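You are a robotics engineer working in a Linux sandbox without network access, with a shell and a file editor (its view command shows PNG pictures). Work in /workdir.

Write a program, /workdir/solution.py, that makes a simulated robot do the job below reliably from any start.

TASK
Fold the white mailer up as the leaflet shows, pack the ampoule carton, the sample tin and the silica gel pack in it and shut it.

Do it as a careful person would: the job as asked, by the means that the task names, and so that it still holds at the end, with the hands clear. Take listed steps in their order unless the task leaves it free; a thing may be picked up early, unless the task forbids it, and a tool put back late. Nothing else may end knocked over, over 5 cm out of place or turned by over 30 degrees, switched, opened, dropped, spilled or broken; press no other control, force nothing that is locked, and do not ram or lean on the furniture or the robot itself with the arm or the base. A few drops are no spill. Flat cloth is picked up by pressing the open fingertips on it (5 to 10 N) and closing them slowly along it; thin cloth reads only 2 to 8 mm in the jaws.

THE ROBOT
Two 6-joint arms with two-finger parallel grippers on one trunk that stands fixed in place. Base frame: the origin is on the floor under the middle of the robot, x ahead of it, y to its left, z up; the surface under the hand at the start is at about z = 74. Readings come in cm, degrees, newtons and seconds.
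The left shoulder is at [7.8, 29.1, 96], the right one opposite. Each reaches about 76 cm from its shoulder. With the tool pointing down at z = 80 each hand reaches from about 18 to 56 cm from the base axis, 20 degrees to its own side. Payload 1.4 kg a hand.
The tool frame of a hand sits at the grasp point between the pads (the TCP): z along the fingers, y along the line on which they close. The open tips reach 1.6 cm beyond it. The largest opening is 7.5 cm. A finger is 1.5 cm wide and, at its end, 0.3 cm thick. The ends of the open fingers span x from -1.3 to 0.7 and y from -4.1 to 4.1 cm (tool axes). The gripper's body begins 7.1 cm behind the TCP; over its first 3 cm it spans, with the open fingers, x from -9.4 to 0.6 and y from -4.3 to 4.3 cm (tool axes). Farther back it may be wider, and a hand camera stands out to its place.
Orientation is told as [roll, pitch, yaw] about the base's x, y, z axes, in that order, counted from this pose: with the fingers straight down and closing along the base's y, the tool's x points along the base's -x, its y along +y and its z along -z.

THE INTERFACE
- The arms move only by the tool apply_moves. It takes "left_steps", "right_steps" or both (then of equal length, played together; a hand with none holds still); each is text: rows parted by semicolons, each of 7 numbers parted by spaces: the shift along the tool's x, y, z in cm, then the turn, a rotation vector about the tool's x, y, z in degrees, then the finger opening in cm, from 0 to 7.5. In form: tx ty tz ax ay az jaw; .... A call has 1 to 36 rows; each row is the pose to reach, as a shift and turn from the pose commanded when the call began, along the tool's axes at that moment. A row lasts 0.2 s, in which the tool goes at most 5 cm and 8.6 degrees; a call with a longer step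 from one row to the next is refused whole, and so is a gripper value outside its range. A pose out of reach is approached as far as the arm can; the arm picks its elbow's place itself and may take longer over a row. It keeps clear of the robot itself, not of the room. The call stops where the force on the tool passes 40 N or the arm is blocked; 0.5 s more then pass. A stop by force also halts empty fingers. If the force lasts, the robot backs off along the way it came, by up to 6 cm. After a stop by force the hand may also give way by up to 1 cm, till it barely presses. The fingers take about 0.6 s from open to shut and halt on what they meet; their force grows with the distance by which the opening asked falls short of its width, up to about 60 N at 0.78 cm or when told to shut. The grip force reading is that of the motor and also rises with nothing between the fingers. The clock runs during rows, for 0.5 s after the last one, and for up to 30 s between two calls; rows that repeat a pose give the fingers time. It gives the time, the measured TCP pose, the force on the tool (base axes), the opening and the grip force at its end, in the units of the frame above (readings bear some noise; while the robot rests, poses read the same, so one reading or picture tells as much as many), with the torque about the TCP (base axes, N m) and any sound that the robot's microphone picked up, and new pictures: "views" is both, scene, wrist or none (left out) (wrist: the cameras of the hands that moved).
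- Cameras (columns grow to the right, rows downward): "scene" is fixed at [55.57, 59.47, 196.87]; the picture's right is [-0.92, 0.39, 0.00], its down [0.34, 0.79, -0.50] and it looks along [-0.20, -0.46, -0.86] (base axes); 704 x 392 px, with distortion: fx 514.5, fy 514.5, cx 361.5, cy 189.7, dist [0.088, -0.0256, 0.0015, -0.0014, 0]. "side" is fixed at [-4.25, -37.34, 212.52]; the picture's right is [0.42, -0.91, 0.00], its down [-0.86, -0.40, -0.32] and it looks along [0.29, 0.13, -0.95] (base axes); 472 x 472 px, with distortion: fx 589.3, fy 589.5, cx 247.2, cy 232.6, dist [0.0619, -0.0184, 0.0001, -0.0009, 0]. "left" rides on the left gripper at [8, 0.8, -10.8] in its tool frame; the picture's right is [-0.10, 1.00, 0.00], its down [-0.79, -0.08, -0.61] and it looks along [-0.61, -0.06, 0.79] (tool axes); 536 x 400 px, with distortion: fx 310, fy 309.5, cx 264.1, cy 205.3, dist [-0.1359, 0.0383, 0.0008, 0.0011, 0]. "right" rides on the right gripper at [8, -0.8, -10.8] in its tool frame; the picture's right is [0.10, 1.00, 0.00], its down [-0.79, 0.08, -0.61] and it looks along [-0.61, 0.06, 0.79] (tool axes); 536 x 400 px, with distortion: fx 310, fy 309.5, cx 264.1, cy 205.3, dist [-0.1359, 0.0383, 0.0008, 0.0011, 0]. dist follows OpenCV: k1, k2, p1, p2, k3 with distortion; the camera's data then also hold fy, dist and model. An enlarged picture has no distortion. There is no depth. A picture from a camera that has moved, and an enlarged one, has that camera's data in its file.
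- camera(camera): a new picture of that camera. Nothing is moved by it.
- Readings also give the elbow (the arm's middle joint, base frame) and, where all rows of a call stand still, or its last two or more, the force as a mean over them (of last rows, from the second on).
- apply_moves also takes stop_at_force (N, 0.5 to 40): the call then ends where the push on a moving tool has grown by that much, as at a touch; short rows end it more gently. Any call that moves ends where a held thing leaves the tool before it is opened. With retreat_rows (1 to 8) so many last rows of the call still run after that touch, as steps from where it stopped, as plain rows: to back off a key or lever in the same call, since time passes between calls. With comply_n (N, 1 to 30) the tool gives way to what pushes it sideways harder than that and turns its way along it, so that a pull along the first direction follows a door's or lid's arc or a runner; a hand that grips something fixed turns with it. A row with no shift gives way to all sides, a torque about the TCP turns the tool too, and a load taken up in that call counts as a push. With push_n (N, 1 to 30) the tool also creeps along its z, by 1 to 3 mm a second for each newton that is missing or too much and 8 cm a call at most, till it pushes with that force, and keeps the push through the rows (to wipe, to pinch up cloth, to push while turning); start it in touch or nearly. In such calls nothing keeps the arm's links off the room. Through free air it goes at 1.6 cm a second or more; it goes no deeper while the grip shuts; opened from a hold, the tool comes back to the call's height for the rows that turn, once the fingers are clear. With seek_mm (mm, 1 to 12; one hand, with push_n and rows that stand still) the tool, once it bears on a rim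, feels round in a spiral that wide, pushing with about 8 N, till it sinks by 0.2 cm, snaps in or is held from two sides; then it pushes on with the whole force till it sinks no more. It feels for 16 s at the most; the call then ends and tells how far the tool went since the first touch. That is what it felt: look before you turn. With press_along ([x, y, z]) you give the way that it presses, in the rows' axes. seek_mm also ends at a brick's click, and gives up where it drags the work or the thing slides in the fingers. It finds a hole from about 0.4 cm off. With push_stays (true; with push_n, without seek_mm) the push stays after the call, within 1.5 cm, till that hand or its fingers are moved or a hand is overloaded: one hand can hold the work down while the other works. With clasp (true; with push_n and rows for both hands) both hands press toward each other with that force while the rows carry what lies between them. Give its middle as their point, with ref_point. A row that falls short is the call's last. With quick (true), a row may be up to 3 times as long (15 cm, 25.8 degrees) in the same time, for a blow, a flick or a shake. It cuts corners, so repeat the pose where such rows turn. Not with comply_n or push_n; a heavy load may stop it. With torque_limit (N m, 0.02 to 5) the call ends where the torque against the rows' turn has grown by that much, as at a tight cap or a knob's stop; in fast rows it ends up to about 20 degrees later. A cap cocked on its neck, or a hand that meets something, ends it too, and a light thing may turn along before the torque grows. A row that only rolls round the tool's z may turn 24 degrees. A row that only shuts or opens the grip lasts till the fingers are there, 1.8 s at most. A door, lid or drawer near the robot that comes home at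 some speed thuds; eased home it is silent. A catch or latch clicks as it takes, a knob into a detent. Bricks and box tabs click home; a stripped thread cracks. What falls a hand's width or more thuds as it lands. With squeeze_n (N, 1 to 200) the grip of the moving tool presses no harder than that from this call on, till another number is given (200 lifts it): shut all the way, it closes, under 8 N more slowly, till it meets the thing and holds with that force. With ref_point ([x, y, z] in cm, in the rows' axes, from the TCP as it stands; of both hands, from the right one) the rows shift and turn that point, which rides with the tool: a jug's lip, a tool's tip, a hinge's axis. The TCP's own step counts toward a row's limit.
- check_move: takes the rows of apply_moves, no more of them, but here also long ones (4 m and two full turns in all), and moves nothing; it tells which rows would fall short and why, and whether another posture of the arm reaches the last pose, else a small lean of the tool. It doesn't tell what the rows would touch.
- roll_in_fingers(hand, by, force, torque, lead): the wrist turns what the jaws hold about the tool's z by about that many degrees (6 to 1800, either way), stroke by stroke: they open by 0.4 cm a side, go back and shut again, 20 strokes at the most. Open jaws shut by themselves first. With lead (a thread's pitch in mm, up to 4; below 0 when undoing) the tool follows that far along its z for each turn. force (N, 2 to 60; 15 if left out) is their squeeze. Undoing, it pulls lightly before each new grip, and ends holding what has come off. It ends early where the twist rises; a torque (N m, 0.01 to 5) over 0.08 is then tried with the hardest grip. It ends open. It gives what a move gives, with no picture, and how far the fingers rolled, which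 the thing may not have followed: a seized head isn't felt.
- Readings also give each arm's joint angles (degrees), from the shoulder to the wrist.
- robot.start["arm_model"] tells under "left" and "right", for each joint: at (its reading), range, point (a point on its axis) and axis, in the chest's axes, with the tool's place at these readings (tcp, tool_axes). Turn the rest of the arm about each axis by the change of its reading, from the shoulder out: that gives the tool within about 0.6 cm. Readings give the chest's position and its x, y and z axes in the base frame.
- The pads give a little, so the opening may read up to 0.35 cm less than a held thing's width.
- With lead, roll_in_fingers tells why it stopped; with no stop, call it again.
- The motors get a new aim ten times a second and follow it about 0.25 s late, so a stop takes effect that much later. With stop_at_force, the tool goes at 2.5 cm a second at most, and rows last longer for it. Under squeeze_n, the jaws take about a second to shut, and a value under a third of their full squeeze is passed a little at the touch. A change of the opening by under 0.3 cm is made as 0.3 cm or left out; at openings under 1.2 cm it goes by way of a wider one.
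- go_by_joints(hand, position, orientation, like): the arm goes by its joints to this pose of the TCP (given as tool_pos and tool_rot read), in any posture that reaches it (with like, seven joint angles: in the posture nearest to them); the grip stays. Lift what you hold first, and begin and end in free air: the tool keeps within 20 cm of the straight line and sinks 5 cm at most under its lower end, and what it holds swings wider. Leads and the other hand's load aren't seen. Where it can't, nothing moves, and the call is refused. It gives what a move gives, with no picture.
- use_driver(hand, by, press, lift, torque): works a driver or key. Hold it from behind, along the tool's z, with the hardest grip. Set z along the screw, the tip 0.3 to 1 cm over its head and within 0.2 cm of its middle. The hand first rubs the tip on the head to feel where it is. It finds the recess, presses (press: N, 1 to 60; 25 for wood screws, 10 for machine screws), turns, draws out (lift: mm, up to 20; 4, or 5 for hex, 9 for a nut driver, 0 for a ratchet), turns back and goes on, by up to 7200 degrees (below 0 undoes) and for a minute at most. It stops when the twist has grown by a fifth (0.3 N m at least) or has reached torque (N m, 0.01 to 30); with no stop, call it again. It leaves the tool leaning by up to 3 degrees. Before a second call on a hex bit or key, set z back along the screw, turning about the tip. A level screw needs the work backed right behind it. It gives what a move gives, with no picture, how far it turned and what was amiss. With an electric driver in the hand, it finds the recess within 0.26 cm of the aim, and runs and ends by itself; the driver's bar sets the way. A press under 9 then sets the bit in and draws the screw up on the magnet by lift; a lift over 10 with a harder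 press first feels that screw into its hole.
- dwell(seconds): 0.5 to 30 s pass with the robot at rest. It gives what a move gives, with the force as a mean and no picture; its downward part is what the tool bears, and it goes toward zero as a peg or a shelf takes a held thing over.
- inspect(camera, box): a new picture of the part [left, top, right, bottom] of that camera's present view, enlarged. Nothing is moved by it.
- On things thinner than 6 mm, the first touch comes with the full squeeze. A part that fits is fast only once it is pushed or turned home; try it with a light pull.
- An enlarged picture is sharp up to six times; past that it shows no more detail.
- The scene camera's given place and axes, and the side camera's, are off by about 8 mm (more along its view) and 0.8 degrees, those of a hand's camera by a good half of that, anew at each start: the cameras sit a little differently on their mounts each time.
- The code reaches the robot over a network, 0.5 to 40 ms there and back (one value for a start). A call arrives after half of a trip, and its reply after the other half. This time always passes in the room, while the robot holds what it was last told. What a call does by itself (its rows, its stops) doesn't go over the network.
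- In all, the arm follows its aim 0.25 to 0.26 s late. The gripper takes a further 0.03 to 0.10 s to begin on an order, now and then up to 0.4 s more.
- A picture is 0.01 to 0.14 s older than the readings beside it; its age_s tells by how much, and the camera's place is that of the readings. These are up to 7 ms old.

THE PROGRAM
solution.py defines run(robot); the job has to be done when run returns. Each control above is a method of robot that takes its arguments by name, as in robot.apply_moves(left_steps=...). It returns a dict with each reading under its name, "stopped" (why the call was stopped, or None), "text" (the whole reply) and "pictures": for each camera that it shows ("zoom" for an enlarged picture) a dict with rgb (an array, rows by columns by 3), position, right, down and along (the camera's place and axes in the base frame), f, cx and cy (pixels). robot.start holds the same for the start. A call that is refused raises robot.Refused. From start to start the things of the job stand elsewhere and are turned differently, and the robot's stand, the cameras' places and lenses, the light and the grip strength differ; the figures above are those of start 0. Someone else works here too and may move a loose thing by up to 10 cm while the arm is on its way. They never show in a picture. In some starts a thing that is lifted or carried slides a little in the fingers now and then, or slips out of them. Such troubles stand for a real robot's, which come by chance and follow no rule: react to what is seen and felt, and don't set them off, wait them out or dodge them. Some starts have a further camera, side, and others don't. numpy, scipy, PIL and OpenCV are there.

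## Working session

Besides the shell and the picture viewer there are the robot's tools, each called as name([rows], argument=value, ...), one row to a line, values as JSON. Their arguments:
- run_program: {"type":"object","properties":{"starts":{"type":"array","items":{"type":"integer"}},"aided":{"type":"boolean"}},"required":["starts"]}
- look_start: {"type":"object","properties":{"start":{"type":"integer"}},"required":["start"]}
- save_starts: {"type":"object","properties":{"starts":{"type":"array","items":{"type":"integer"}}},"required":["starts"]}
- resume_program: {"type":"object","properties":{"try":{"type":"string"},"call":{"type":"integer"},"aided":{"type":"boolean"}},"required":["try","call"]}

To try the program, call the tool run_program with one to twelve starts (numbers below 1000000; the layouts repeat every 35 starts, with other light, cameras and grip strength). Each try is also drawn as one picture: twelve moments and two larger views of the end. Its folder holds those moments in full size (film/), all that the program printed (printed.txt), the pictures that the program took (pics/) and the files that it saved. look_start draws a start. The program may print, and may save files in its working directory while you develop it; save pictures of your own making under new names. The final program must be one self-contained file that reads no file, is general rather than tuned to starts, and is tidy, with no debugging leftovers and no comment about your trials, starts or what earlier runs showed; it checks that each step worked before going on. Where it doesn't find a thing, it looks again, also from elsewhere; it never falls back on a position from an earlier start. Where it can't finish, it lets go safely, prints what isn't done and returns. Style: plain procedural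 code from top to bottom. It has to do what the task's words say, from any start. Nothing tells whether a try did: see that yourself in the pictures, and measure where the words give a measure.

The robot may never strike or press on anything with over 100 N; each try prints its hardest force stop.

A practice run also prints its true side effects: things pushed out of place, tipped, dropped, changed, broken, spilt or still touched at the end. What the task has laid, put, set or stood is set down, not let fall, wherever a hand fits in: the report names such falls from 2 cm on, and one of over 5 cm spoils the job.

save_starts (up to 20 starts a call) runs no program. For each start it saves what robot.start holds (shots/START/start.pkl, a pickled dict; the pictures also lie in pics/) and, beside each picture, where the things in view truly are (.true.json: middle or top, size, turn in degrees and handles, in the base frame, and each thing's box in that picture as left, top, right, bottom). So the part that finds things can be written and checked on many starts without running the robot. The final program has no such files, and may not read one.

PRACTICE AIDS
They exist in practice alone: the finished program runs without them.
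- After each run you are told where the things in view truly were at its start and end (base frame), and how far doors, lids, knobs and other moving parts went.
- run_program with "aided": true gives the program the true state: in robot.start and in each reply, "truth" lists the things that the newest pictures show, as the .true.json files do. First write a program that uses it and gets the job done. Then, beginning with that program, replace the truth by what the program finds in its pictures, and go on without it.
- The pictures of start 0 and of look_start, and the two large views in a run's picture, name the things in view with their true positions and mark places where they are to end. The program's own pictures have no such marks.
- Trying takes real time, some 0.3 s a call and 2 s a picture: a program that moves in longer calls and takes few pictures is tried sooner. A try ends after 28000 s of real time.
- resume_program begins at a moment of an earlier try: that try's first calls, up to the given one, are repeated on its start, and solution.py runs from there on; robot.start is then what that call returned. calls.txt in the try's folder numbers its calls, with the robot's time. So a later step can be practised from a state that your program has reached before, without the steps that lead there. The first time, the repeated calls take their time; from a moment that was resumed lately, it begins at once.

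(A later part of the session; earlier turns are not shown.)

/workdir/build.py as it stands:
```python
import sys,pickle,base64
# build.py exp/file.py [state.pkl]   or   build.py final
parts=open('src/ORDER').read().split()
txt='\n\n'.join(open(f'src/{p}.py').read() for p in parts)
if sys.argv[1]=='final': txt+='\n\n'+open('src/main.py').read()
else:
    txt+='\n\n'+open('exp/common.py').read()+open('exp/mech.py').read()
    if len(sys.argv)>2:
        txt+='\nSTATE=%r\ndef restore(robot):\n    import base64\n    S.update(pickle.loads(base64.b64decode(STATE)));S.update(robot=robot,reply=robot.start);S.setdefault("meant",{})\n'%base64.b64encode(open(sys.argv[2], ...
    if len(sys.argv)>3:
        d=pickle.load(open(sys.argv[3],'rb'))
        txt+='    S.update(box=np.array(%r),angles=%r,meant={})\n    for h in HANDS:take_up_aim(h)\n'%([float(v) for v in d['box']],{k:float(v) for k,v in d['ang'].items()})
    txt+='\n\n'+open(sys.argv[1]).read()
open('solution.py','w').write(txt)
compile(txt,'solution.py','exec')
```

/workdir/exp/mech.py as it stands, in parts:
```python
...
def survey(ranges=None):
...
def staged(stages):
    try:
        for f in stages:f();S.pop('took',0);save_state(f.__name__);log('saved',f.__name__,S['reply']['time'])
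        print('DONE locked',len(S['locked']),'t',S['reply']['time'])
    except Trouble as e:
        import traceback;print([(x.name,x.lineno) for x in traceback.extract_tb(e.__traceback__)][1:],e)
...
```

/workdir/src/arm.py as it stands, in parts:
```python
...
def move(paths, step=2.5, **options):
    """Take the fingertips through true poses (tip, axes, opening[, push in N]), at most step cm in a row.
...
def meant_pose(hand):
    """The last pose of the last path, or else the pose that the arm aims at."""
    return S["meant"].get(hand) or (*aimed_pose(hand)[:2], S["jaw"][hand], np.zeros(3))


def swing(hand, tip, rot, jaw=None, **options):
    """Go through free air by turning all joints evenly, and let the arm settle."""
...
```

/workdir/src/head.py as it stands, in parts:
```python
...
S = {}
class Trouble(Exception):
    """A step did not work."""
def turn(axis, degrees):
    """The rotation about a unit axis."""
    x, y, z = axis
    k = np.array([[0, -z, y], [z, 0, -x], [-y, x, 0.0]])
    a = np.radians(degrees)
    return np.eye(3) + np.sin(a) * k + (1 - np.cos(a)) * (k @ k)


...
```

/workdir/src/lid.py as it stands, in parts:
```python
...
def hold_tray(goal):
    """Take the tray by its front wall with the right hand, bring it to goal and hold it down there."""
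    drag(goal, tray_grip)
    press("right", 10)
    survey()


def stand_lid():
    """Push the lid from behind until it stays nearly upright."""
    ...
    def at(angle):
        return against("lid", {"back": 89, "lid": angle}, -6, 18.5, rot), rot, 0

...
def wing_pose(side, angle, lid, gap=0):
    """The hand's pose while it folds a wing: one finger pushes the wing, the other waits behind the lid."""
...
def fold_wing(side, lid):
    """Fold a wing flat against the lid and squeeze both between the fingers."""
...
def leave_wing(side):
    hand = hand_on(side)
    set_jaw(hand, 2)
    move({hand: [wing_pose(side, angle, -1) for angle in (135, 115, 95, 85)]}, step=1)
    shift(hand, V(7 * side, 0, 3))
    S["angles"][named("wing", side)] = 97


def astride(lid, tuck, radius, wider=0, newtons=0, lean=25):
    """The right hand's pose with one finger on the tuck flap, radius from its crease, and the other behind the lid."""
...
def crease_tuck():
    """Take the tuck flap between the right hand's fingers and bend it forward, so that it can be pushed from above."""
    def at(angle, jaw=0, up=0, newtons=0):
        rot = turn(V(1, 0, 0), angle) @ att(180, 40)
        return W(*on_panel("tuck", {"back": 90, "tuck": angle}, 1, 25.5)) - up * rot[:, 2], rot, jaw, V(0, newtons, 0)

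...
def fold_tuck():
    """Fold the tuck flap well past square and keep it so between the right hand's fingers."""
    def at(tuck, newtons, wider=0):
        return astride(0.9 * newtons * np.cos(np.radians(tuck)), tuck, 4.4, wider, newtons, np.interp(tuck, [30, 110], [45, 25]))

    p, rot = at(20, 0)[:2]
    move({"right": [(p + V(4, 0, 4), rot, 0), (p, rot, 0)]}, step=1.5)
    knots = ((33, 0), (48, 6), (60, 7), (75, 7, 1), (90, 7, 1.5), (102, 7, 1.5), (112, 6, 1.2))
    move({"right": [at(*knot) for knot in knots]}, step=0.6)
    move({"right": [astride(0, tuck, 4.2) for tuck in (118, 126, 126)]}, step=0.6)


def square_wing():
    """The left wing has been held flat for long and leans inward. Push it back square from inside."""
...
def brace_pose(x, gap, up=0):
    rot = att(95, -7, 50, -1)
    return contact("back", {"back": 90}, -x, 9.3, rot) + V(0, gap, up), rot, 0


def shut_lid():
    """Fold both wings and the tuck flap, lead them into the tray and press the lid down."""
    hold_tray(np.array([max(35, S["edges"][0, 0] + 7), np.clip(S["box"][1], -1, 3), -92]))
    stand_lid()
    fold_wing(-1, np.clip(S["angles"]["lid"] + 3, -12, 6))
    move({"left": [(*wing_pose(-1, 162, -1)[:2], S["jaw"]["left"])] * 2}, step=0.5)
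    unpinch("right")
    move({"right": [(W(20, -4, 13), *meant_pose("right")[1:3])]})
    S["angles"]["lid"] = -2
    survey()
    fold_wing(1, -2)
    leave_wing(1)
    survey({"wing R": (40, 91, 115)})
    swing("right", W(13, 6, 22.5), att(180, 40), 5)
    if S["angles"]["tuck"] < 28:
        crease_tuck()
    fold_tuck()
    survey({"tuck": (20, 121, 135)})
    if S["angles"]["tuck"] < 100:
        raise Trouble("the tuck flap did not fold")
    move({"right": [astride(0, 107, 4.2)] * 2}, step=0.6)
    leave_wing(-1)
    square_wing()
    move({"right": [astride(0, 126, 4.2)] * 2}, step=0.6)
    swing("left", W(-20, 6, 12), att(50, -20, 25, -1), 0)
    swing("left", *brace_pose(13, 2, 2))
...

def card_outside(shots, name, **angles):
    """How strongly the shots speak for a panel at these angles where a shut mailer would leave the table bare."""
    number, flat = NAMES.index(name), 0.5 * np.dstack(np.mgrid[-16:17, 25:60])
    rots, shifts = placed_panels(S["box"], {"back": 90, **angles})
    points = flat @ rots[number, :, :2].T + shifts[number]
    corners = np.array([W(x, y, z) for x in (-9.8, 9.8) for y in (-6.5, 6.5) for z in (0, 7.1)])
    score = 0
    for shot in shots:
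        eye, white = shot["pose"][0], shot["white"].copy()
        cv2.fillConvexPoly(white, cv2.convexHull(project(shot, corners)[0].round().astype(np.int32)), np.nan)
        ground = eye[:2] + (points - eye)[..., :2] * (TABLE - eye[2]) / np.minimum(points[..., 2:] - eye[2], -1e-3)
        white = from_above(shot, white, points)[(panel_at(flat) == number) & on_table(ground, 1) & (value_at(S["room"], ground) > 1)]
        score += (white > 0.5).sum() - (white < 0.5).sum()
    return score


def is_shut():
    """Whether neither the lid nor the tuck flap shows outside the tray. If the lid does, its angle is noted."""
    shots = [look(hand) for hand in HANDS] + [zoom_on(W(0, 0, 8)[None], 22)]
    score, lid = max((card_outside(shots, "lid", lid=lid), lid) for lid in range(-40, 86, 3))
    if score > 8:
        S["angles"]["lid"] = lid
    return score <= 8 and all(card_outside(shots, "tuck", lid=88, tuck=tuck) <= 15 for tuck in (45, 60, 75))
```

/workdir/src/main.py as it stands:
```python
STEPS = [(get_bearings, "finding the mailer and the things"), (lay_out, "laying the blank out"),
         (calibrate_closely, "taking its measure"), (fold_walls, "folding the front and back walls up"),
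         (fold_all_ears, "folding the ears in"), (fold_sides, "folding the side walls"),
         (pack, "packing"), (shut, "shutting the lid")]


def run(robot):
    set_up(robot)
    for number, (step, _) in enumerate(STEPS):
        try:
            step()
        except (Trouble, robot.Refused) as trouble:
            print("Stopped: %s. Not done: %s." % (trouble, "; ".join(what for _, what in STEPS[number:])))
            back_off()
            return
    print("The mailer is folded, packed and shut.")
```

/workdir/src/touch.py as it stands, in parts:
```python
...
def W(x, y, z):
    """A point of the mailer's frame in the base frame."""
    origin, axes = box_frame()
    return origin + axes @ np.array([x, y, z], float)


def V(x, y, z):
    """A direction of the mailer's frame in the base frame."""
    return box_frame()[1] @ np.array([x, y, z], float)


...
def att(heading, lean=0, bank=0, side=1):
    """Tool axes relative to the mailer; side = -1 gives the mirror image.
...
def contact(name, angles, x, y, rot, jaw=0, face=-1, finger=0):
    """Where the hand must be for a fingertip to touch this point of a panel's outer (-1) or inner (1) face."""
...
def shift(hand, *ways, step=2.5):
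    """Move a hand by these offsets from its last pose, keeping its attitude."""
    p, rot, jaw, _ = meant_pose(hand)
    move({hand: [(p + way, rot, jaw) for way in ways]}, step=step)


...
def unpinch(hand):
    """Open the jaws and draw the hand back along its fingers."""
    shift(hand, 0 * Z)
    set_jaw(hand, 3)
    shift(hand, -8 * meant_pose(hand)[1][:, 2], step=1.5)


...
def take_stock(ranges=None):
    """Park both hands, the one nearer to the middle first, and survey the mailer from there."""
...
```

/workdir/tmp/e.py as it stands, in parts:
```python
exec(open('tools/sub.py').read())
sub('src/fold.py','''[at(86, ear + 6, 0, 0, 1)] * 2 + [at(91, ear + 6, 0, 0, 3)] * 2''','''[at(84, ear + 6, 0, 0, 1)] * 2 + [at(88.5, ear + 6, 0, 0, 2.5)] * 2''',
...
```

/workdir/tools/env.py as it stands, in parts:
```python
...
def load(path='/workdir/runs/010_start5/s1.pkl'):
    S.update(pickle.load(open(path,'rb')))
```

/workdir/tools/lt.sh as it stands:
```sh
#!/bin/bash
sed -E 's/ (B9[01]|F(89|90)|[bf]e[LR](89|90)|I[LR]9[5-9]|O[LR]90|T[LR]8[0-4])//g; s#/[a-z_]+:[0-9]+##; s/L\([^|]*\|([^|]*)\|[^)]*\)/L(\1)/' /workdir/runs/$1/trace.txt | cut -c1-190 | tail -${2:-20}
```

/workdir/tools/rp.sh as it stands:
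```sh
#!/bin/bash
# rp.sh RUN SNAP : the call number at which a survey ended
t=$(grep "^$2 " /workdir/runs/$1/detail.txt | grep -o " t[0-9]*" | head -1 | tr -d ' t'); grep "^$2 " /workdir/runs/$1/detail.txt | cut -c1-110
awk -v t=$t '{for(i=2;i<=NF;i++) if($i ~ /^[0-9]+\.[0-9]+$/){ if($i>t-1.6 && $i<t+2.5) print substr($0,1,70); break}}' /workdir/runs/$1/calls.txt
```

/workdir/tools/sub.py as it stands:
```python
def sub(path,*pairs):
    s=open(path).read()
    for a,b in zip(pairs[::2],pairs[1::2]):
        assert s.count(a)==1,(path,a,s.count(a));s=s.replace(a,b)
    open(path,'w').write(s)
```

resume_program(try="runs/130_start1030", call=564, aided=true)

```text
start 1030: the program ran to its end; ended at 893 s after 22 calls; force stops 0; side effects: none; picture: runs/131_start1030/film.png
truly, at the start (base frame, cm): white mailer middle [39.4, -7.2, 74.1], turned -108.0 degrees; ampoule carton middle [36.9, 23.5, 74.8], turned -46.0 degrees; white mailer inside top [39.7, -7.3, 74.3], turned -108.0 degrees; sample tin middle [48.9, 21.9, 74.8], turned 163.0 degrees; silica gel pack middle [41.5, -35.3, 74.8], turned 13.0 degrees; white mailer right outer wall middle [35.5, -19.2, 74.1], turned to -0.0 degrees (shut 90.0, open 0.0); white mailer right wall top middle [34.4, -22.6, 74.1], turned to 0.0 degrees (shut 90.0, open 0.0); white mailer right inner wall middle [33.4, -26.0, 74.1], turned to 0.0 degrees (shut 90.0, open 0.0); white mailer right front ear middle [27.2, -15.5, 74.1], turned to -0.0 degrees (shut 90.0, open 0.0); white mailer right back ear middle [44.4, -21.0, 74.1], turned to 0.0 degrees (shut 90.0, open 0.0); white mailer left front ear middle [34.3, 6.6, 74.1], turned to -0.0 degrees (shut 90.0, open 0.0); white mailer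 left inner wall middle [45.3, 11.6, 74.1], turned to 0.0 degrees (shut 90.0, open 0.0); white mailer left wall top middle [44.3, 8.2, 74.1], turned to 0.0 degrees (shut 90.0, open 0.0); white mailer front wall middle [30.7, -4.4, 74.1], turned to 0.0 degrees (shut 90.0, open 0.0); white mailer left outer wall middle [43.2, 4.8, 74.1], turned to -0.0 degrees (shut 90.0, open 0.0); white mailer back wall middle [48.1, -10.0, 74.1], turned to -0.0 degrees (shut 90.0, open 0.0)
truly, at the end (base frame, cm): white mailer middle [35.5, 0.2, 74.1], turned -94.0 degrees; ampoule carton middle [35.6, -0.8, 75.1], turned -4.0 degrees; white mailer inside top [35.9, 0.1, 74.3], turned -94.0 degrees; sample tin middle [36.0, 3.8, 75.1], turned 90.0 degrees; silica gel pack middle [35.5, -5.3, 75.1], turned 176.0 degrees; white mailer left back ear middle [39.3, 8.9, 77.2], turned to 89.5 degrees (shut 90.0, open 0.0); white mailer left wall top middle [36.1, 9.2, 80.7], turned to 81.4 degrees (shut 90.0, open 0.0); white mailer left outer wall middle [36.1, 9.5, 77.4], turned to 89.6 degrees (shut 90.0, open 0.0); white mailer left lid wing middle [36.1, 8.4, 78.0], turned to 89.9 degrees (shut 90.0, open 0.0); white mailer left inner wall middle [36.1, 8.8, 77.6], turned to 97.9 degrees (shut 90.0, open 0.0); white mailer lid middle [35.5, 0.2, 80.4], turned to 91.1 degrees (shut 90.0, open 0.0); white mailer front wall middle [29.5, 0.6, 77.4], turned to 89.2 degrees (shut 90.0, open 0.0); white mailer tuck flap middle [29.8, 0.6, 77.3], turned to 88.5 degrees (shut 90.0, open 0.0); white mailer right wall top middle [34.8, -8.8, 80.7], turned to 81.9 degrees (shut 90.0, open 0.0); white mailer left front ear middle [32.8, 9.4, 77.3], turned to 89.5 degrees (shut 90.0, open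 0.0); white mailer back wall middle [41.3, -0.2, 77.4], turned to 91.2 degrees (shut 90.0, open 0.0)
truly, parts that move: white mailer right outer wall turns from 90 (shut) to 0 (open) degrees: -0 at the start, -0 to 90.8 on the way, 89.6 at the end; white mailer right wall top turns from 90 (shut) to 0 (open) degrees: 0 at the start, 0 to 99.2 on the way, 81.9 at the end; white mailer right inner wall turns from 90 (shut) to 0 (open) degrees: 0 at the start, 0 to 109.2 on the way, 97.5 at the end; white mailer right front ear turns from 90 (shut) to 0 (open) degrees: -0 at the start, -77.5 to 155 on the way, 89.5 at the end; white mailer right back ear turns from 90 (shut) to 0 (open) degrees: 0 at the start, -77 to 148.2 on the way, 89.5 at the end; white mailer left front ear turns from 90 (shut) to 0 (open) degrees: -0 at the start, -77.5 to 152.4 on the way, 89.5 at the end; white mailer left inner wall turns from 90 (shut) to 0 (open) degrees: 0 at the start, 0 to 103.5 on the way, 97.9 at the end; white mailer left wall top turns from 90 (shut) to 0 (open) degrees: 0 at the start, 0 to 99.3 on the way, 81.4 at the end
[np.float64(3.77), np.float64(3.63), np.float64(3.37), np.float64(3.09), np.float64(2.92), np.float64(2.86), np.float64(2.82), np.float64(2.79)] [np.float64(3.33), np.float64(3.41), np.float64(3.27)]
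# dwell t 893.5 [35.5, 0.2, 74.1] -94.0 0 {'left back ear': 90, 'left wall top': 81, 'left outer wall': 90, 'left lid wing': 90, 'left inner wall': 98, 'lid': 91, 'front wall': 89, 'tuck flap': 88, 'right wall top': 82, 'left front ear': 90, 'back wall': 91}
DONE locked 10 t 893.5
```

```bash
cd /workdir && tools/lt.sh 131_start1030
```

```text
840 job:2392 L(-1,2,-1) R(0.9,3.7,16.0|-0,-0,2|3.7,0) d 0.0,0.0,0.0  WL90 l4 WR91 t122 
842 job:2393 L(1,2,-1) R(0.9,3.7,16.0|-1,-1,3|3.7,1) d 0.0,0.0,0.0  WL90 l4 WR91 t122 
844 job:2394 L(-0,4,-2) R(0.9,3.7,16.0|-1,0,2|3.7,0) d 0.0,0.0,0.0  WL90 l4 WR91 t122 
845 job:2399 L(-0,4,-0) R(0.7,2.7,15.2|-3,3,4|3.7,2) d 0.0,0.0,0.0  WL90 l9 WR91 t127 
847 job:2399 L(1,3,-1) R(0.8,1.0,14.6|-1,1,2|3.7,2) d 0.0,-0.1,0.5  WL90 l20 WR91 t126 
848 job:2399 L(-1,3,-1) R(0.8,-0.5,13.6|-2,2,2|3.3,2) d 0.0,-0.2,0.5  WL90 l30 WR91 t129 
850 job:2399 L(-1,-1,-0) R(0.8,-2.0,12.4|2,0,0|3.0,3) d 0.0,-0.4,0.5  WL90 l42 WR91 t132 
852 job:2399 L(1,-1,-1) R(0.8,-2.6,11.6|-1,-1,4|2.9,2) d 0.0,-0.5,0.5  WL90 l48 WR91 t132 
853 job:2399 L(-0,-1,-1) R(0.7,-3.0,10.7|1,-2,4|2.9,2) d -0.1,-0.4,0.0  WL90 l54 WR91 t131 
854 job:2399 L(-1,0,1) R(0.7,-3.4,9.4|0,-2,5|2.9,3) d -0.1,-0.3,-0.0  WL90 l64 WR91 t129 
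855 job:2399 L(-1,-0,-1) R(0.7,-3.7,8.6|-1,-0,4|2.9,3) d -0.1,-0.3,-0.0  WL90 l70 WR91 t127 
856 job:2405 L(0,1,1) R(0.0,-5.3,8.2|1,0,2|6.0,1) d -0.5,-0.6,0.5  WL90 l69 WR91 t104 
858 job:2406 L(0,-1,-0) R(0.2,-6.1,5.1|-0,1,7|6.0,2) d -0.5,-0.6,0.5  WL90 l91 WR91 t88 
860 job:2407 L(1,0,-0) R(0.1,-5.4,8.8|0,0,-3|6.0,0) d -0.5,-0.6,0.5  WL90 l91 t88 
861 shift:639 L(-0,0,0) R(0.1,-5.4,15.7|-0,0,-1|6.0,0) d -0.5,-0.6,0.5  WL90 l91 t88 
863 shift:639 L(1,-2,-1) R(0.2,-5.4,15.8|-1,-1,0|6.0,0) d -0.5,-0.6,0.5  WL90 l91 t88 
```

```bash
cd /workdir && tools/lt.sh 130_start1026 14; python3 - <<'EOF'
import glob,pickle,re
for f in sorted(glob.glob('/workdir/runs/1[23]*_start*/')):
    s=sorted(glob.glob(f+'snap*.pkl'))
    if not s:continue
    d=pickle.load(open(s[-1],'rb'))
    if d['ang']['lid']>80:print(f[14:-1],[ (k,round(d['ang'][k],1)) for k in ('lid','tuck','wing L') if k in d['seen']],end='; ')
EOF
```

```text
865 shut_lid:2135 L(1,-1,-0) R(1.1,3.9,16.1|0,-0,4|3.6,0) d 0.3,0.4,-2.0  WL90 l4 WR92 t122 
867 swing:353 L(0,-2,-1) R(1.1,3.9,16.1|0,-0,3|3.6,1) d 0.3,0.4,-2.0  WL90 l4 WR92 t122 
869 swing:353 L(-0,-2,1) R(1.0,3.9,16.1|1,0,3|3.6,0) d 0.3,0.4,-2.0  WL90 l4 WR92 t122 
872 shut_lid:2139 L(1,3,-2) R(0.7,3.6,16.1|-0,-1,4|3.6,1) d 0.0,0.1,0.0  WL90 l4 WR92 t123 
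873 shut_lid:2140 L(0,4,-1) R(0.7,3.6,16.0|-1,-1,4|3.6,0) d -0.1,0.0,0.7  WL90 l4 WR92 t123 
878 shut_lid:2143 L(1,2,-1) R(0.7,-3.9,9.2|-1,2,1|3.3,2) d 0.1,-1.1,-0.5  WL90 l64 WR92 t131 
880 shut_lid:2149 L(-1,2,-1) R(0.1,-4.7,9.1|2,-0,2|6.0,1) d -0.2,-1.1,-0.5  WL90 l61 WR92 t105 
882 shut_lid:2150 L(1,1,-1) R(0.3,-5.9,5.3|1,-2,11|6.0,1) d -0.1,-1.3,-0.0  WL90 l91 WR92 t88 
884 shut_lid:2151 L(0,1,-1) R(0.0,-5.4,8.8|-1,-1,-1|6.0,0) d -0.1,-1.3,-0.0  WL90 l90 WR92 t89 
885 shift:639 L(1,1,-0) R(0.1,-5.2,15.7|0,-0,-2|6.0,0) d -0.1,-1.3,-0.0  WL90 l90 t89 
887 shift:639 L(1,-4,0) R(0.1,-5.2,15.7|-0,-0,-1|6.0,0) d -0.1,-1.3,-0.0  WL90 l90 t89 
889 swing:353 L(-1,1,0) R(0.1,-5.2,15.8|-1,-0,-1|6.0,0) d -0.1,-1.3,-0.5  WL90 l90 WR92 t89 
891 swing:353 L(-0,2,0) R(17.8,-4.0,16.1|-0,1,0|7.5,0) d -0.1,-1.3,-0.3  WL90 WR92 
894 swing:353 L(1,1,0) R(17.8,-4.0,16.0|-0,2,0|7.5,0) d -0.1,-1.3,-0.3  WL90 WR92 
120_start108 [('wing L', 103.2)]; 120_start135 [('wing L', 103.2)]; 120_start136 [('wing L', 103.2)]; 120_start137 [('wing L', 103.2)]; 120_start138 [('wing L', 103.2)]; 120_start139 [('wing L', 103.1)]; 125_start1012 [('wing L', 103.2)]; 125_start1013 [('wing L', 103.2)]; 125_start1014 [('wing L', 103.2)]; 125_start1015 [('wing L', 103.2)]; 125_start1016 [('wing L', 103.2)]; 125_start1017 [('wing L', 103.2)]; 125_start1018 [('wing L', 103.2)]; 125_start1019 [('lid', 91.1), ('wing L', 103.2)]; 128_start1019 [('lid', 91.1), ('tuck', 88.5), ('wing L', 89.2)]; 129_start1020 [('wing L', 90.7)]; 129_start1021 [('wing L', 89.2)]; 129_start1023 [('wing L', 89.8)]; 129_start1024 [('wing L', 90.2)]; 129_start1025 [('wing L', 91.1)]; 130_start1022 [('wing L', 91.9)]; 130_start1026 [('wing L', 89.5)]; 130_start1027 [('lid', 91.1), ('wing L', 89.6)]; 130_start1028 [('wing L', 89.7)]; 130_start1029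 [('wing L', 89.2)]; 
```

```bash
cd /workdir && python3 - <<'EOF'
exec(open('tools/sub.py').read())
s=open('src/lid.py').read()
a=s.index('def shut_lid');b=s.index('def card_outside')
s=s[:a]+'''def fold_wings():
    """Stand the lid up and fold both wings. The left hand keeps its wing pinched, and so holds the lid."""
    hold_tray(np.array([max(35, S["edges"][0, 0] + 7), np.clip(S["box"][1], -1, 3), -92]))
    stand_lid()
    fold_wing(-1, np.clip(S["angles"]["lid"] + 3, -12, 6))
    move({"left": [(*wing_pose(-1, 162, -1)[:2], S["jaw"]["left"])] * 2}, step=0.5)
    unpinch("right")
    move({"right": [(W(20, -4, 13), *meant_pose("right")[1:3])]})
    S["angles"]["lid"] = -2
    survey()
    fold_wing(1, -2)
    leave_wing(1)
    survey({"wing R": (40, 91, 115)})


def lower_lid():
    """Lead the tuck flap in behind the front wall and press the lid down, while the left hand backs the tray."""
    swing("left", W(-20, 6, 12), att(50, -20, 25, -1), 0)
    swing("left", *brace_pose(13, 2, 2))
    survey()
    move({"left": [brace_pose(8, 1.5), brace_pose(3, 1.2)]}, step=1.5)
    move({"left": [brace_pose(3, -0.2)]}, step=0.4)
    knots = ((10, 112, 3.8), (22, 116, 3.3), (35, 118, 2.9), (48, 119, 2.6), (55, 119, 2.4), (62, 119, 2.3),
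             (69, 118, 2.2), (75, 114, 2.1))
    move({"right": [astride(*knot) for knot in knots]}, step=0.6)
    rot = turn(V(1, 0, 0), 25) @ att(180, 25)

    def on_lid(angle, newtons=0):
        return contact("lid", {"back": 90, "lid": angle}, 0, 21.6, rot, 6, finger=-1), rot, 6, -newtons * Z

    move({"right": [on_lid(76, 2)]}, step=0.5)
    move({"right": [on_lid(81, 3), on_lid(86, 4), on_lid(91, 6), on_lid(92, 10), on_lid(92, 10)]}, step=0.4)
    move({"right": [on_lid(85), on_lid(70)]}, step=1)
    shift("right", 7 * Z)
    shift("left", V(0, 1.5, 0), V(-10, 2, 3))
    swing("left", W(-22, 2, 13), att(90, 10, 25, -1), 0)
    S["angles"].update({"back": 91, "lid": 91, "tuck": 88})


def shut_lid():
    fold_wings()
    fold_tuck()
    leave_wing(-1)
    square_wing()
    lower_lid()


'''+s[b:]
open('src/lid.py','w').write(s)
sub('src/lid.py','''    """Fold the tuck flap well past square and keep it so between the right hand's fingers."""''','''    """Fold the tuck flap past square and keep it so between the right hand's fingers."""''')
sub('src/lid.py','''    p, rot = at(20, 0)[:2]
''','''    swing("right", W(13, 6, 22.5), att(180, 40), 5)
    if S["angles"]["tuck"] < 28:
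        crease_tuck()
    p, rot = at(20, 0)[:2]
''')
sub('src/lid.py','''    move({"right": [astride(0, tuck, 4.2) for tuck in (118, 126, 126)]}, step=0.6)
''','''    move({"right": [astride(0, tuck, 4.2) for tuck in (116, 108, 108)]}, step=0.6)
    survey({"tuck": (20, 106, 135)})
    if S["angles"]["tuck"] < 92:
        raise Trouble("the tuck flap did not fold")
''')
EOF
cat > exp/n4.py <<'EOF'
def job():
    fold_tuck()
    leave_wing(-1)
    square_wing()
    S['slow']=SLOW
    lower_lid()
    S['slow']=0
    take_stock({"lid": (-40, S["angles"]["lid"], 95)});print('shut',is_shut())
SLOW=1
def run(robot):
    restore(robot);S['jaw']={'left':0,'right':5.7}
    staged([job])
EOF
python3 build.py exp/n4.py runs/130_start1030/pack.pkl runs/130_start1030/snap52.pkl; tools/rp.sh 130_start1030 52;tools/rp.sh 130_start1028 59; grep "shut_lid" runs/130_start1026/detail.txt | cut -c1-60
```

```text
52 shut_lid/shut t780 [ 35.    0.1 -92.1] 461/561 WR92  [0.06 0.07 0.22] {'WL': 172, 'TL': 81, 'WR': 91, 'beL'
534 778.5 s apply_moves
535 779.8 s apply_moves
536 779.8 s camera
537 779.9 s camera
538 779.9 s inspect
59 shut_lid/shut t827 [ 34.9  -0.3 -91.6] 329/391 WR87  [0.08 0.11 0.29] {'WL': 172, 'TL': 82, 'WR': 91, 'beL'
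578 825.5 s apply_moves
579 826.8 s apply_moves
580 826.8 s camera
581 826.9 s camera
582 826.9 s inspect
50 hold_tray/shut_lid t761 [ 35.3   2.2 -92.7] 313/378   [0.
51 stand_lid/shut_lid t777 [ 35.4   2.  -93. ] 167/217   [0.
52 shut_lid/shut t793 [ 35.5   1.8 -93.3] 257/340   [0.15 0.
53 shut_lid/shut t812 [ 35.5   1.7 -92.1] 274/369 WR93  [0.1
54 shut_lid/shut t837 [ 35.4   1.6 -92.1] 227/274 t123  [0.1
55 shut_lid/shut t869 [ 35.7   1.3 -94. ] 142/202  l-1(true 
```

```bash
cd /workdir; ls; cat src/lid.py
```

```text
build.py
exp
pics
runs
shots
solution.py
src
start0
tmp
tools
# ---------------------------------------------------------------- shutting the lid
def tray_grip(jaw=0, up=0):
    return W(4, -5.9, 4.3 + up), att(180, 42), jaw


def hold_tray(goal):
    """Take the tray by its front wall with the right hand, bring it to goal and hold it down there."""
    drag(goal, tray_grip)
    press("right", 10)
    survey()


def stand_lid():
    """Push the lid from behind until it stays nearly upright."""
    rot, first = att(0, -50, 0, -1), S["angles"]["lid"]

    def at(angle):
        return against("lid", {"back": 89, "lid": angle}, -6, 18.5, rot), rot, 0

    swing("left", W(-22, 2, 14), att(40, -10, 10, -1), 0)
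    swing("left", at(min(first - 10, -22))[0] + V(-12, 0, 3), rot, 0)
    if first < -17:
        move({"left": [(at(first - 10)[0] + V(-6, 0, 0), rot, 0), at(first - 10)]}, step=1.5)
        move({"left": [at(angle) for angle in np.linspace(first, 22, 6)]}, step=0.8)
        move({"left": [at(0), at(-22)]}, step=1)
        shift("left", V(-10, 0, 0))
        S["angles"]["lid"] = -7
    survey()


def wing_pose(side, angle, lid, gap=0):
    """The hand's pose while it folds a wing: one finger pushes the wing, the other waits behind the lid."""
    name, rot = named("wing", side), att(3, -55, 0, side)
    angles = {"back": 90, "lid": lid, name: angle}
    radius, y = np.interp(angle, [60, 130], [4.2, 3.5]), 17.2
    jaw = max(0, radius * np.sin(np.radians(angle)) + np.interp(angle, [0, 60, 100, 125], [0, 1.8, 1.8, 0.7]))
    if angle <= 90:
        p = against(name, angles, (8.21 + radius) * side, y, rot) + rot[:, 1] * side * jaw / 2
    else:
        p = contact(name, angles, (8.21 + radius) * side, y, rot, jaw, finger=-side)
    return p + gap * side * rot[:, 1], rot, jaw


def clamp(hand):
    """Shut the jaws hard. On card that yields they may settle for a light grip; they are then told again."""
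    for jaw in (0, 0.35, 1.5, 0.35):
        width = set_jaw(hand, jaw)
        if width < 0.45 or S["reply"][hand + "_finger_force"] > 30:
            break
    return width


def fold_wing(side, lid):
    """Fold a wing flat against the lid and squeeze both between the fingers."""
    hand, wing = hand_on(side), named("wing", side)
    for _ in range(3):
        p, rot, _ = wing_pose(side, 0, lid - 6, 1.2)
        swing(hand, p + V(6 * side, 0, 2), rot, 0)
        move({hand: [(p, rot, 0)]}, step=1.5)
        move({hand: [wing_pose(side, angle, lid) for angle in np.linspace(0, 90, 7)]}, step=0.8)
        move({hand: [wing_pose(side, angle, lid) for angle in (105, 120, 135, 150, 162)]}, step=0.6)
        if clamp(hand) > 0.45:
            S["angles"].update({wing: 172, "lid": lid})
            return
        set_jaw(hand, 3)
        shift(hand, V(10 * side, 0, 3))
        survey({wing: (0, S["angles"][wing], 120)})
    raise Trouble("the %s wing did not fold" % hand)


def leave_wing(side):
    hand = hand_on(side)
    set_jaw(hand, 2)
    move({hand: [wing_pose(side, angle, -1) for angle in (135, 115, 95, 85)]}, step=1)
    shift(hand, V(7 * side, 0, 3))
    S["angles"][named("wing", side)] = 97


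def astride(lid, tuck, radius, wider=0, newtons=0, lean=25):
    """The right hand's pose with one finger on the tuck flap, radius from its crease, and the other behind the lid."""
    angles, tilt = {"back": 90, "lid": lid, "tuck": tuck}, np.interp(lid, [12, 55], [0, 38])
    across, face = turn(X, tilt) @ Y, panel_frames(angles)["lid"][0][:, 2]
    rot = turn(V(1, 0, 0), tilt) @ att(180, lean)
    finger = B(contact("tuck", angles, 1, 23.84 + radius, rot, 1, finger=1)) - across / 2
    to_crease = on_panel("lid", angles, 0, 23.84, -CARD / 2) - finger
    jaw = max(0, max(to_crease @ across, to_crease @ face / (across @ face)) + wider)
    return W(*(finger + across * jaw / 2)), rot, jaw, newtons * normal("tuck", angles)


def crease_tuck():
    """Take the tuck flap between the right hand's fingers and bend it forward, so that it can be pushed from above."""
    def at(angle, jaw=0, up=0, newtons=0):
        rot = turn(V(1, 0, 0), angle) @ att(180, 40)
        return W(*on_panel("tuck", {"back": 90, "tuck": angle}, 1, 25.5)) - up * rot[:, 2], rot, jaw, V(0, newtons, 0)

    first = S["angles"]["tuck"]
    move({"right": [at(first, 5, 7), at(first, 5)]}, step=1.5)
    move({"right": [at(first)] * 3})
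    if not 0.1 < S["reply"]["right_width"] < 0.7:
        raise Trouble("the right hand did not get hold of the tuck flap")
    move({"right": [at(angle, 0, 0, 5) for angle in np.linspace(first, 78, 7)[1:]] + [at(78, 0, 0, 5)]}, step=0.6)
    move({"right": [at(55), at(35), at(35, 3.5), at(35, 3.5, 7)]}, step=1.2)


def fold_tuck():
    """Fold the tuck flap past square and keep it so between the right hand's fingers."""
    def at(tuck, newtons, wider=0):
        return astride(0.9 * newtons * np.cos(np.radians(tuck)), tuck, 4.4, wider, newtons, np.interp(tuck, [30, 110], [45, 25]))

    swing("right", W(13, 6, 22.5), att(180, 40), 5)
    if S["angles"]["tuck"] < 28:
        crease_tuck()
    p, rot = at(20, 0)[:2]
    move({"right": [(p + V(4, 0, 4), rot, 0), (p, rot, 0)]}, step=1.5)
    knots = ((33, 0), (48, 6), (60, 7), (75, 7, 1), (90, 7, 1.5), (102, 7, 1.5), (112, 6, 1.2))
    move({"right": [at(*knot) for knot in knots]}, step=0.6)
    move({"right": [astride(0, tuck, 4.2) for tuck in (116, 108, 108)]}, step=0.6)
    survey({"tuck": (20, 106, 135)})
    if S["angles"]["tuck"] < 92:
        raise Trouble("the tuck flap did not fold")


def square_wing():
    """The left wing has been held flat for long and leans inward. Push it back square from inside."""
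    rot = att(192, -5, -61, -1)

    def at(angle, way=(0, 0, 0)):
        return against("wing L", {"back": 90, "wing L": angle}, -13, 18.5, rot, face=1) + V(*way), rot, 0

    aside = W(-20, 2, 16), att(90, 20, 30, -1), 0
    move({"left": [aside, at(118, (-9, -3, 0))]})
    move({"left": [at(118, (0, -3, 0)), at(118)]}, step=1)
    move({"left": [at(91.5)] * 2}, step=0.5)
    move({"left": [at(110), at(110, (0, -3, 0)), at(110, (-9, -3, 0))]}, step=1)
    move({"left": [aside]})
    S["angles"]["wing L"] = 90


def brace_pose(x, gap, up=0):
    rot = att(95, -7, 50, -1)
    return contact("back", {"back": 90}, -x, 9.3, rot) + V(0, gap, up), rot, 0


def fold_wings():
    """Stand the lid up and fold both wings. The left hand keeps its wing pinched, and so holds the lid."""
    hold_tray(np.array([max(35, S["edges"][0, 0] + 7), np.clip(S["box"][1], -1, 3), -92]))
    stand_lid()
    fold_wing(-1, np.clip(S["angles"]["lid"] + 3, -12, 6))
    move({"left": [(*wing_pose(-1, 162, -1)[:2], S["jaw"]["left"])] * 2}, step=0.5)
    unpinch("right")
    move({"right": [(W(20, -4, 13), *meant_pose("right")[1:3])]})
    S["angles"]["lid"] = -2
    survey()
    fold_wing(1, -2)
    leave_wing(1)
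    survey({"wing R": (40, 91, 115)})


def lower_lid():
    """Lead the tuck flap in behind the front wall and press the lid down, while the left hand backs the tray."""
    swing("left", W(-20, 6, 12), att(50, -20, 25, -1), 0)
    swing("left", *brace_pose(13, 2, 2))
    survey()
    move({"left": [brace_pose(8, 1.5), brace_pose(3, 1.2)]}, step=1.5)
    move({"left": [brace_pose(3, -0.2)]}, step=0.4)
    knots = ((10, 112, 3.8), (22, 116, 3.3), (35, 118, 2.9), (48, 119, 2.6), (55, 119, 2.4), (62, 119, 2.3),
             (69, 118, 2.2), (75, 114, 2.1))
    move({"right": [astride(*knot) for knot in knots]}, step=0.6)
    rot = turn(V(1, 0, 0), 25) @ att(180, 25)

    def on_lid(angle, newtons=0):
        return contact("lid", {"back": 90, "lid": angle}, 0, 21.6, rot, 6, finger=-1), rot, 6, -newtons * Z

    move({"right": [on_lid(76, 2)]}, step=0.5)
    move({"right": [on_lid(81, 3), on_lid(86, 4), on_lid(91, 6), on_lid(92, 10), on_lid(92, 10)]}, step=0.4)
    move({"right": [on_lid(85), on_lid(70)]}, step=1)
    shift("right", 7 * Z)
    shift("left", V(0, 1.5, 0), V(-10, 2, 3))
    swing("left", W(-22, 2, 13), att(90, 10, 25, -1), 0)
    S["angles"].update({"back": 91, "lid": 91, "tuck": 88})


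def shut_lid():
    fold_wings()
    fold_tuck()
    leave_wing(-1)
    square_wing()
    lower_lid()


def card_outside(shots, name, **angles):
    """How strongly the shots speak for a panel at these angles where a shut mailer would leave the table bare."""
    number, flat = NAMES.index(name), 0.5 * np.dstack(np.mgrid[-16:17, 25:60])
    rots, shifts = placed_panels(S["box"], {"back": 90, **angles})
    points = flat @ rots[number, :, :2].T + shifts[number]
    corners = np.array([W(x, y, z) for x in (-9.8, 9.8) for y in (-6.5, 6.5) for z in (0, 7.1)])
    score = 0
    for shot in shots:
        eye, white = shot["pose"][0], shot["white"].copy()
        cv2.fillConvexPoly(white, cv2.convexHull(project(shot, corners)[0].round().astype(np.int32)), np.nan)
        ground = eye[:2] + (points - eye)[..., :2] * (TABLE - eye[2]) / np.minimum(points[..., 2:] - eye[2], -1e-3)
        white = from_above(shot, white, points)[(panel_at(flat) == number) & on_table(ground, 1) & (value_at(S["room"], ground) > 1)]
        score += (white > 0.5).sum() - (white < 0.5).sum()
    return score


def is_shut():
    """Whether neither the lid nor the tuck flap shows outside the tray. If the lid does, its angle is noted."""
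    shots = [look(hand) for hand in HANDS] + [zoom_on(W(0, 0, 8)[None], 22)]
    score, lid = max((card_outside(shots, "lid", lid=lid), lid) for lid in range(-40, 86, 3))
    if score > 8:
        S["angles"]["lid"] = lid
    return score <= 8 and all(card_outside(shots, "tuck", lid=88, tuck=tuck) <= 15 for tuck in (45, 60, 75))
```

```bash
cd /workdir; cat exp/n4.py; cat exp/full.py; cat src/steps.py; cat src/main.py; cat tools/lt.sh; cat tools/lidend.py
```

```text
def job():
    fold_tuck()
    leave_wing(-1)
    square_wing()
    S['slow']=SLOW
    lower_lid()
    S['slow']=0
    take_stock({"lid": (-40, S["angles"]["lid"], 95)});print('shut',is_shut())
SLOW=1
def run(robot):
    restore(robot);S['jaw']={'left':0,'right':5.7}
    staged([job])
def run(robot):
    set_up(robot);S['verbose']=0
    staged([get_bearings,lay_out,calibrate_closely,fold_walls,fold_all_ears,fold_sides,pack,shut])
# ---------------------------------------------------------------- the job
def until(done, step, ranges, what, tries=4):
    """Do a step, again if need be, until the pictures show it done.

    ranges holds (least, meant, most) for the angle of each crease that the step may bend."""
    for _ in range(tries):
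        if done(S["angles"]):
            return
        try:
            step()
            take_stock(ranges)
        except Trouble as trouble:
            print("%s: %s" % (what, trouble))
            back_off()
            take_stock({name: (low, S["angles"][name], high) for name, (low, _, high) in ranges.items()})
    if not done(S["angles"]):
        raise Trouble(what + " did not succeed")


def fold_walls():
    until(lambda a: a["wing L"] > 18, lift_wing, {"wing L": (0, 28, 60)}, "lifting the lid wing")
    until(lambda a: a["front"] > 11, crease_front, {"front": (0, 16, 40)}, "creasing the front wall")
    until(lambda a: a["back"] > 76, fold_back,
          {"back": (0, 87, 100), "lid": (-50, -33, 10), "back ear L": (-60, -33, 0), "back ear R": (-60, -42, 0)},
          "folding the back wall")
    until(lambda a: a["front"] > 84, fold_front,
          {"front": (0, 86, 100), "front ear L": (-60, -33, 0), "front ear R": (-60, -33, 0)}, "folding the front wall")


def fold_all_ears():
    for side in (-1, 1):
        ears = [named("front ear", side), named("back ear", side)]
        until(lambda a: min(a[ear] for ear in ears) > 62, lambda: fold_ears(side),
              {"front": (62, 79, 92), "back": (62, 77, 92), **dict.fromkeys(ears, (-60, 79, 100))},
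              "folding the %s ears in" % hand_on(side))
    until(lambda a: min(a["front"], a["back"]) > 77, straighten_walls, {"front": (62, 85, 92), "back": (62, 83, 92)},
          "standing the walls upright")


def fold_sides():
    for side in (1, -1):
        wall, top, inner = (named(panel, side) for panel in ("wall", "top", "inner"))
        until(lambda a: seated(side) or (a[wall] > 80 and a[top] + a[inner] > 150), lambda: fold_side(side),
              {wall: (0, 90, 92), inner: (0, 98, 100)}, "folding the %s side" % hand_on(side))
    for side in (1, -1):
        until(lambda a: seated(side), lambda: seat_again(side), {},
              "seating the %s side in its slots" % hand_on(side), tries=2)


def shut():
    for _ in range(3):
        try:
            if S["angles"]["lid"] < 25:
                shut_lid()
            take_stock({"lid": (-40, S["angles"]["lid"], 95)})
            if is_shut():
                return
        except Trouble as trouble:
            print("shutting the lid: %s" % trouble)
            back_off()
        take_stock({"lid": (-40, S["angles"]["lid"], 95),
                    **{name: (0, min(S["angles"][name], 100), 140) for name in ("tuck", "wing L", "wing R")}})
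    raise Trouble("the lid does not stay shut")
STEPS = [(get_bearings, "finding the mailer and the things"), (lay_out, "laying the blank out"),
         (calibrate_closely, "taking its measure"), (fold_walls, "folding the front and back walls up"),
         (fold_all_ears, "folding the ears in"), (fold_sides, "folding the side walls"),
         (pack, "packing"), (shut, "shutting the lid")]


def run(robot):
    set_up(robot)
    for number, (step, _) in enumerate(STEPS):
        try:
            step()
        except (Trouble, robot.Refused) as trouble:
            print("Stopped: %s. Not done: %s." % (trouble, "; ".join(what for _, what in STEPS[number:])))
            back_off()
            return
    print("The mailer is folded, packed and shut.")
#!/bin/bash
sed -E 's/ (B9[01]|F(89|90)|[bf]e[LR](89|90)|I[LR]9[5-9]|O[LR]90|T[LR]8[0-4])//g; s#/[a-z_]+:[0-9]+##; s/L\([^|]*\|([^|]*)\|[^)]*\)/L(\1)/' /workdir/runs/$1/trace.txt | cut -c1-190 | tail -${2:-20}
import glob,re,sys
for f in sorted(glob.glob('runs/%s_start*/trace.txt'%sys.argv[1])):
    L=open(f).read().split('\n')
    for i,l in enumerate(L):
        m=re.search(r' l(\d+) ',l+' ')
        if 'shut_lid' in l.split(' L(')[0]+'' or 'job' in l.split(' L(')[0]:
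            r=re.search(r'R\(([-\d.]+),([-\d.]+),([-\d.]+)\|',l)
            if r and float(r.group(2))<-2 and abs(float(r.group(1)))<3 and float(r.group(3))>7:
                o=[]
                for k in L[i-1:i+3]:
                    g=lambda n:(re.search(r' %s(-?\d+)\b'%n,k) or [0,'-'])[1]
                    o.append('%s d%s l%s t%s'%(re.search(r'R\((.*?)\)',k).group(1),re.search(r' d (\S+)',k).group(1),g('l'),g('t')))
                print(f.split('/')[1][:3],f.split('start')[1].split('/')[0],o[0].split()[-2:],' || '.join(o[1:3]),'||',o[3].split()[-2:],'Lf',re.search(r'L\((.*?)\)',L[i]).group(1));break
```

```bash
cd /workdir; python3 build.py exp/n4.py runs/130_start1030/pack.pkl runs/130_start1030/snap59.pkl 2>&1 | tail -3; ls runs/130_start1030 | head -100 | tr '\n' ' '; bash tools/rp.sh runs/130_start1030 59; cat tools/rp.sh; cat build.py; ls runs/131*
```

```text
calibrate_closely.pkl calls.txt detail.txt film film.png fold_all_ears.pkl fold_sides.pkl fold_walls.pkl get_bearings.pkl lay_out.pkl pack.pkl pics printed.txt snap01.pkl snap02.pkl snap03.pkl snap04.pkl snap05.pkl snap06.pkl snap07.pkl snap08.pkl snap09.pkl snap10.pkl snap11.pkl snap12.pkl snap13.pkl snap14.pkl snap15.pkl snap16.pkl snap17.pkl snap18.pkl snap19.pkl snap20.pkl snap21.pkl snap22.pkl snap23.pkl snap24.pkl snap25.pkl snap26.pkl snap27.pkl snap28.pkl snap29.pkl snap30.pkl snap31.pkl snap32.pkl snap33.pkl snap34.pkl snap35.pkl snap36.pkl snap37.pkl snap38.pkl snap39.pkl snap40.pkl snap41.pkl snap42.pkl snap43.pkl snap44.pkl snap45.pkl snap46.pkl snap47.pkl snap48.pkl snap49.pkl snap50.pkl snap51.pkl snap52.pkl snap53.pkl snap54.pkl snap55.pkl snap56.pkl snap57.pkl snap58.pkl snap59.pkl snap60.pkl solution.py trace.txt #!/bin/bash
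# rp.sh RUN SNAP : the call number at which a survey ended
t=$(grep "^$2 " /workdir/runs/$1/detail.txt | grep -o " t[0-9]*" | head -1 | tr -d ' t'); grep "^$2 " /workdir/runs/$1/detail.txt | cut -c1-110
awk -v t=$t '{for(i=2;i<=NF;i++) if($i ~ /^[0-9]+\.[0-9]+$/){ if($i>t-1.6 && $i<t+2.5) print substr($0,1,70); break}}' /workdir/runs/$1/calls.txt
import sys,pickle,base64
# build.py exp/file.py [state.pkl]   or   build.py final
parts=open('src/ORDER').read().split()
txt='\n\n'.join(open(f'src/{p}.py').read() for p in parts)
if sys.argv[1]=='final': txt+='\n\n'+open('src/main.py').read()
else:
    txt+='\n\n'+open('exp/common.py').read()+open('exp/mech.py').read()
    if len(sys.argv)>2:
        txt+='\nSTATE=%r\ndef restore(robot):\n    import base64\n    S.update(pickle.loads(base64.b64decode(STATE)));S.update(robot=robot,reply=robot.start);S.setdefault("meant",{})\n'%base64.b64encode(open(sys.argv[2],'rb').read())
    if len(sys.argv)>3:
        d=pickle.load(open(sys.argv[3],'rb'))
        txt+='    S.update(box=np.array(%r),angles=%r,meant={})\n    for h in HANDS:take_up_aim(h)\n'%([float(v) for v in d['box']],{k:float(v) for k,v in d['ang'].items()})
    txt+='\n\n'+open(sys.argv[1]).read()
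open('solution.py','w').write(txt)
compile(txt,'solution.py','exec')
calls.txt
detail.txt
film
film.png
job.pkl
pics
printed.txt
solution.py
trace.txtgrep: /workdir/runs/runs/130_start1030/detail.txt: No such file or directory
grep: /workdir/runs/runs/130_start1030/detail.txt: No such file or directory
awk: fatal: cannot open file `/workdir/runs/runs/130_start1030/calls.txt' for reading: No such file or directory
```

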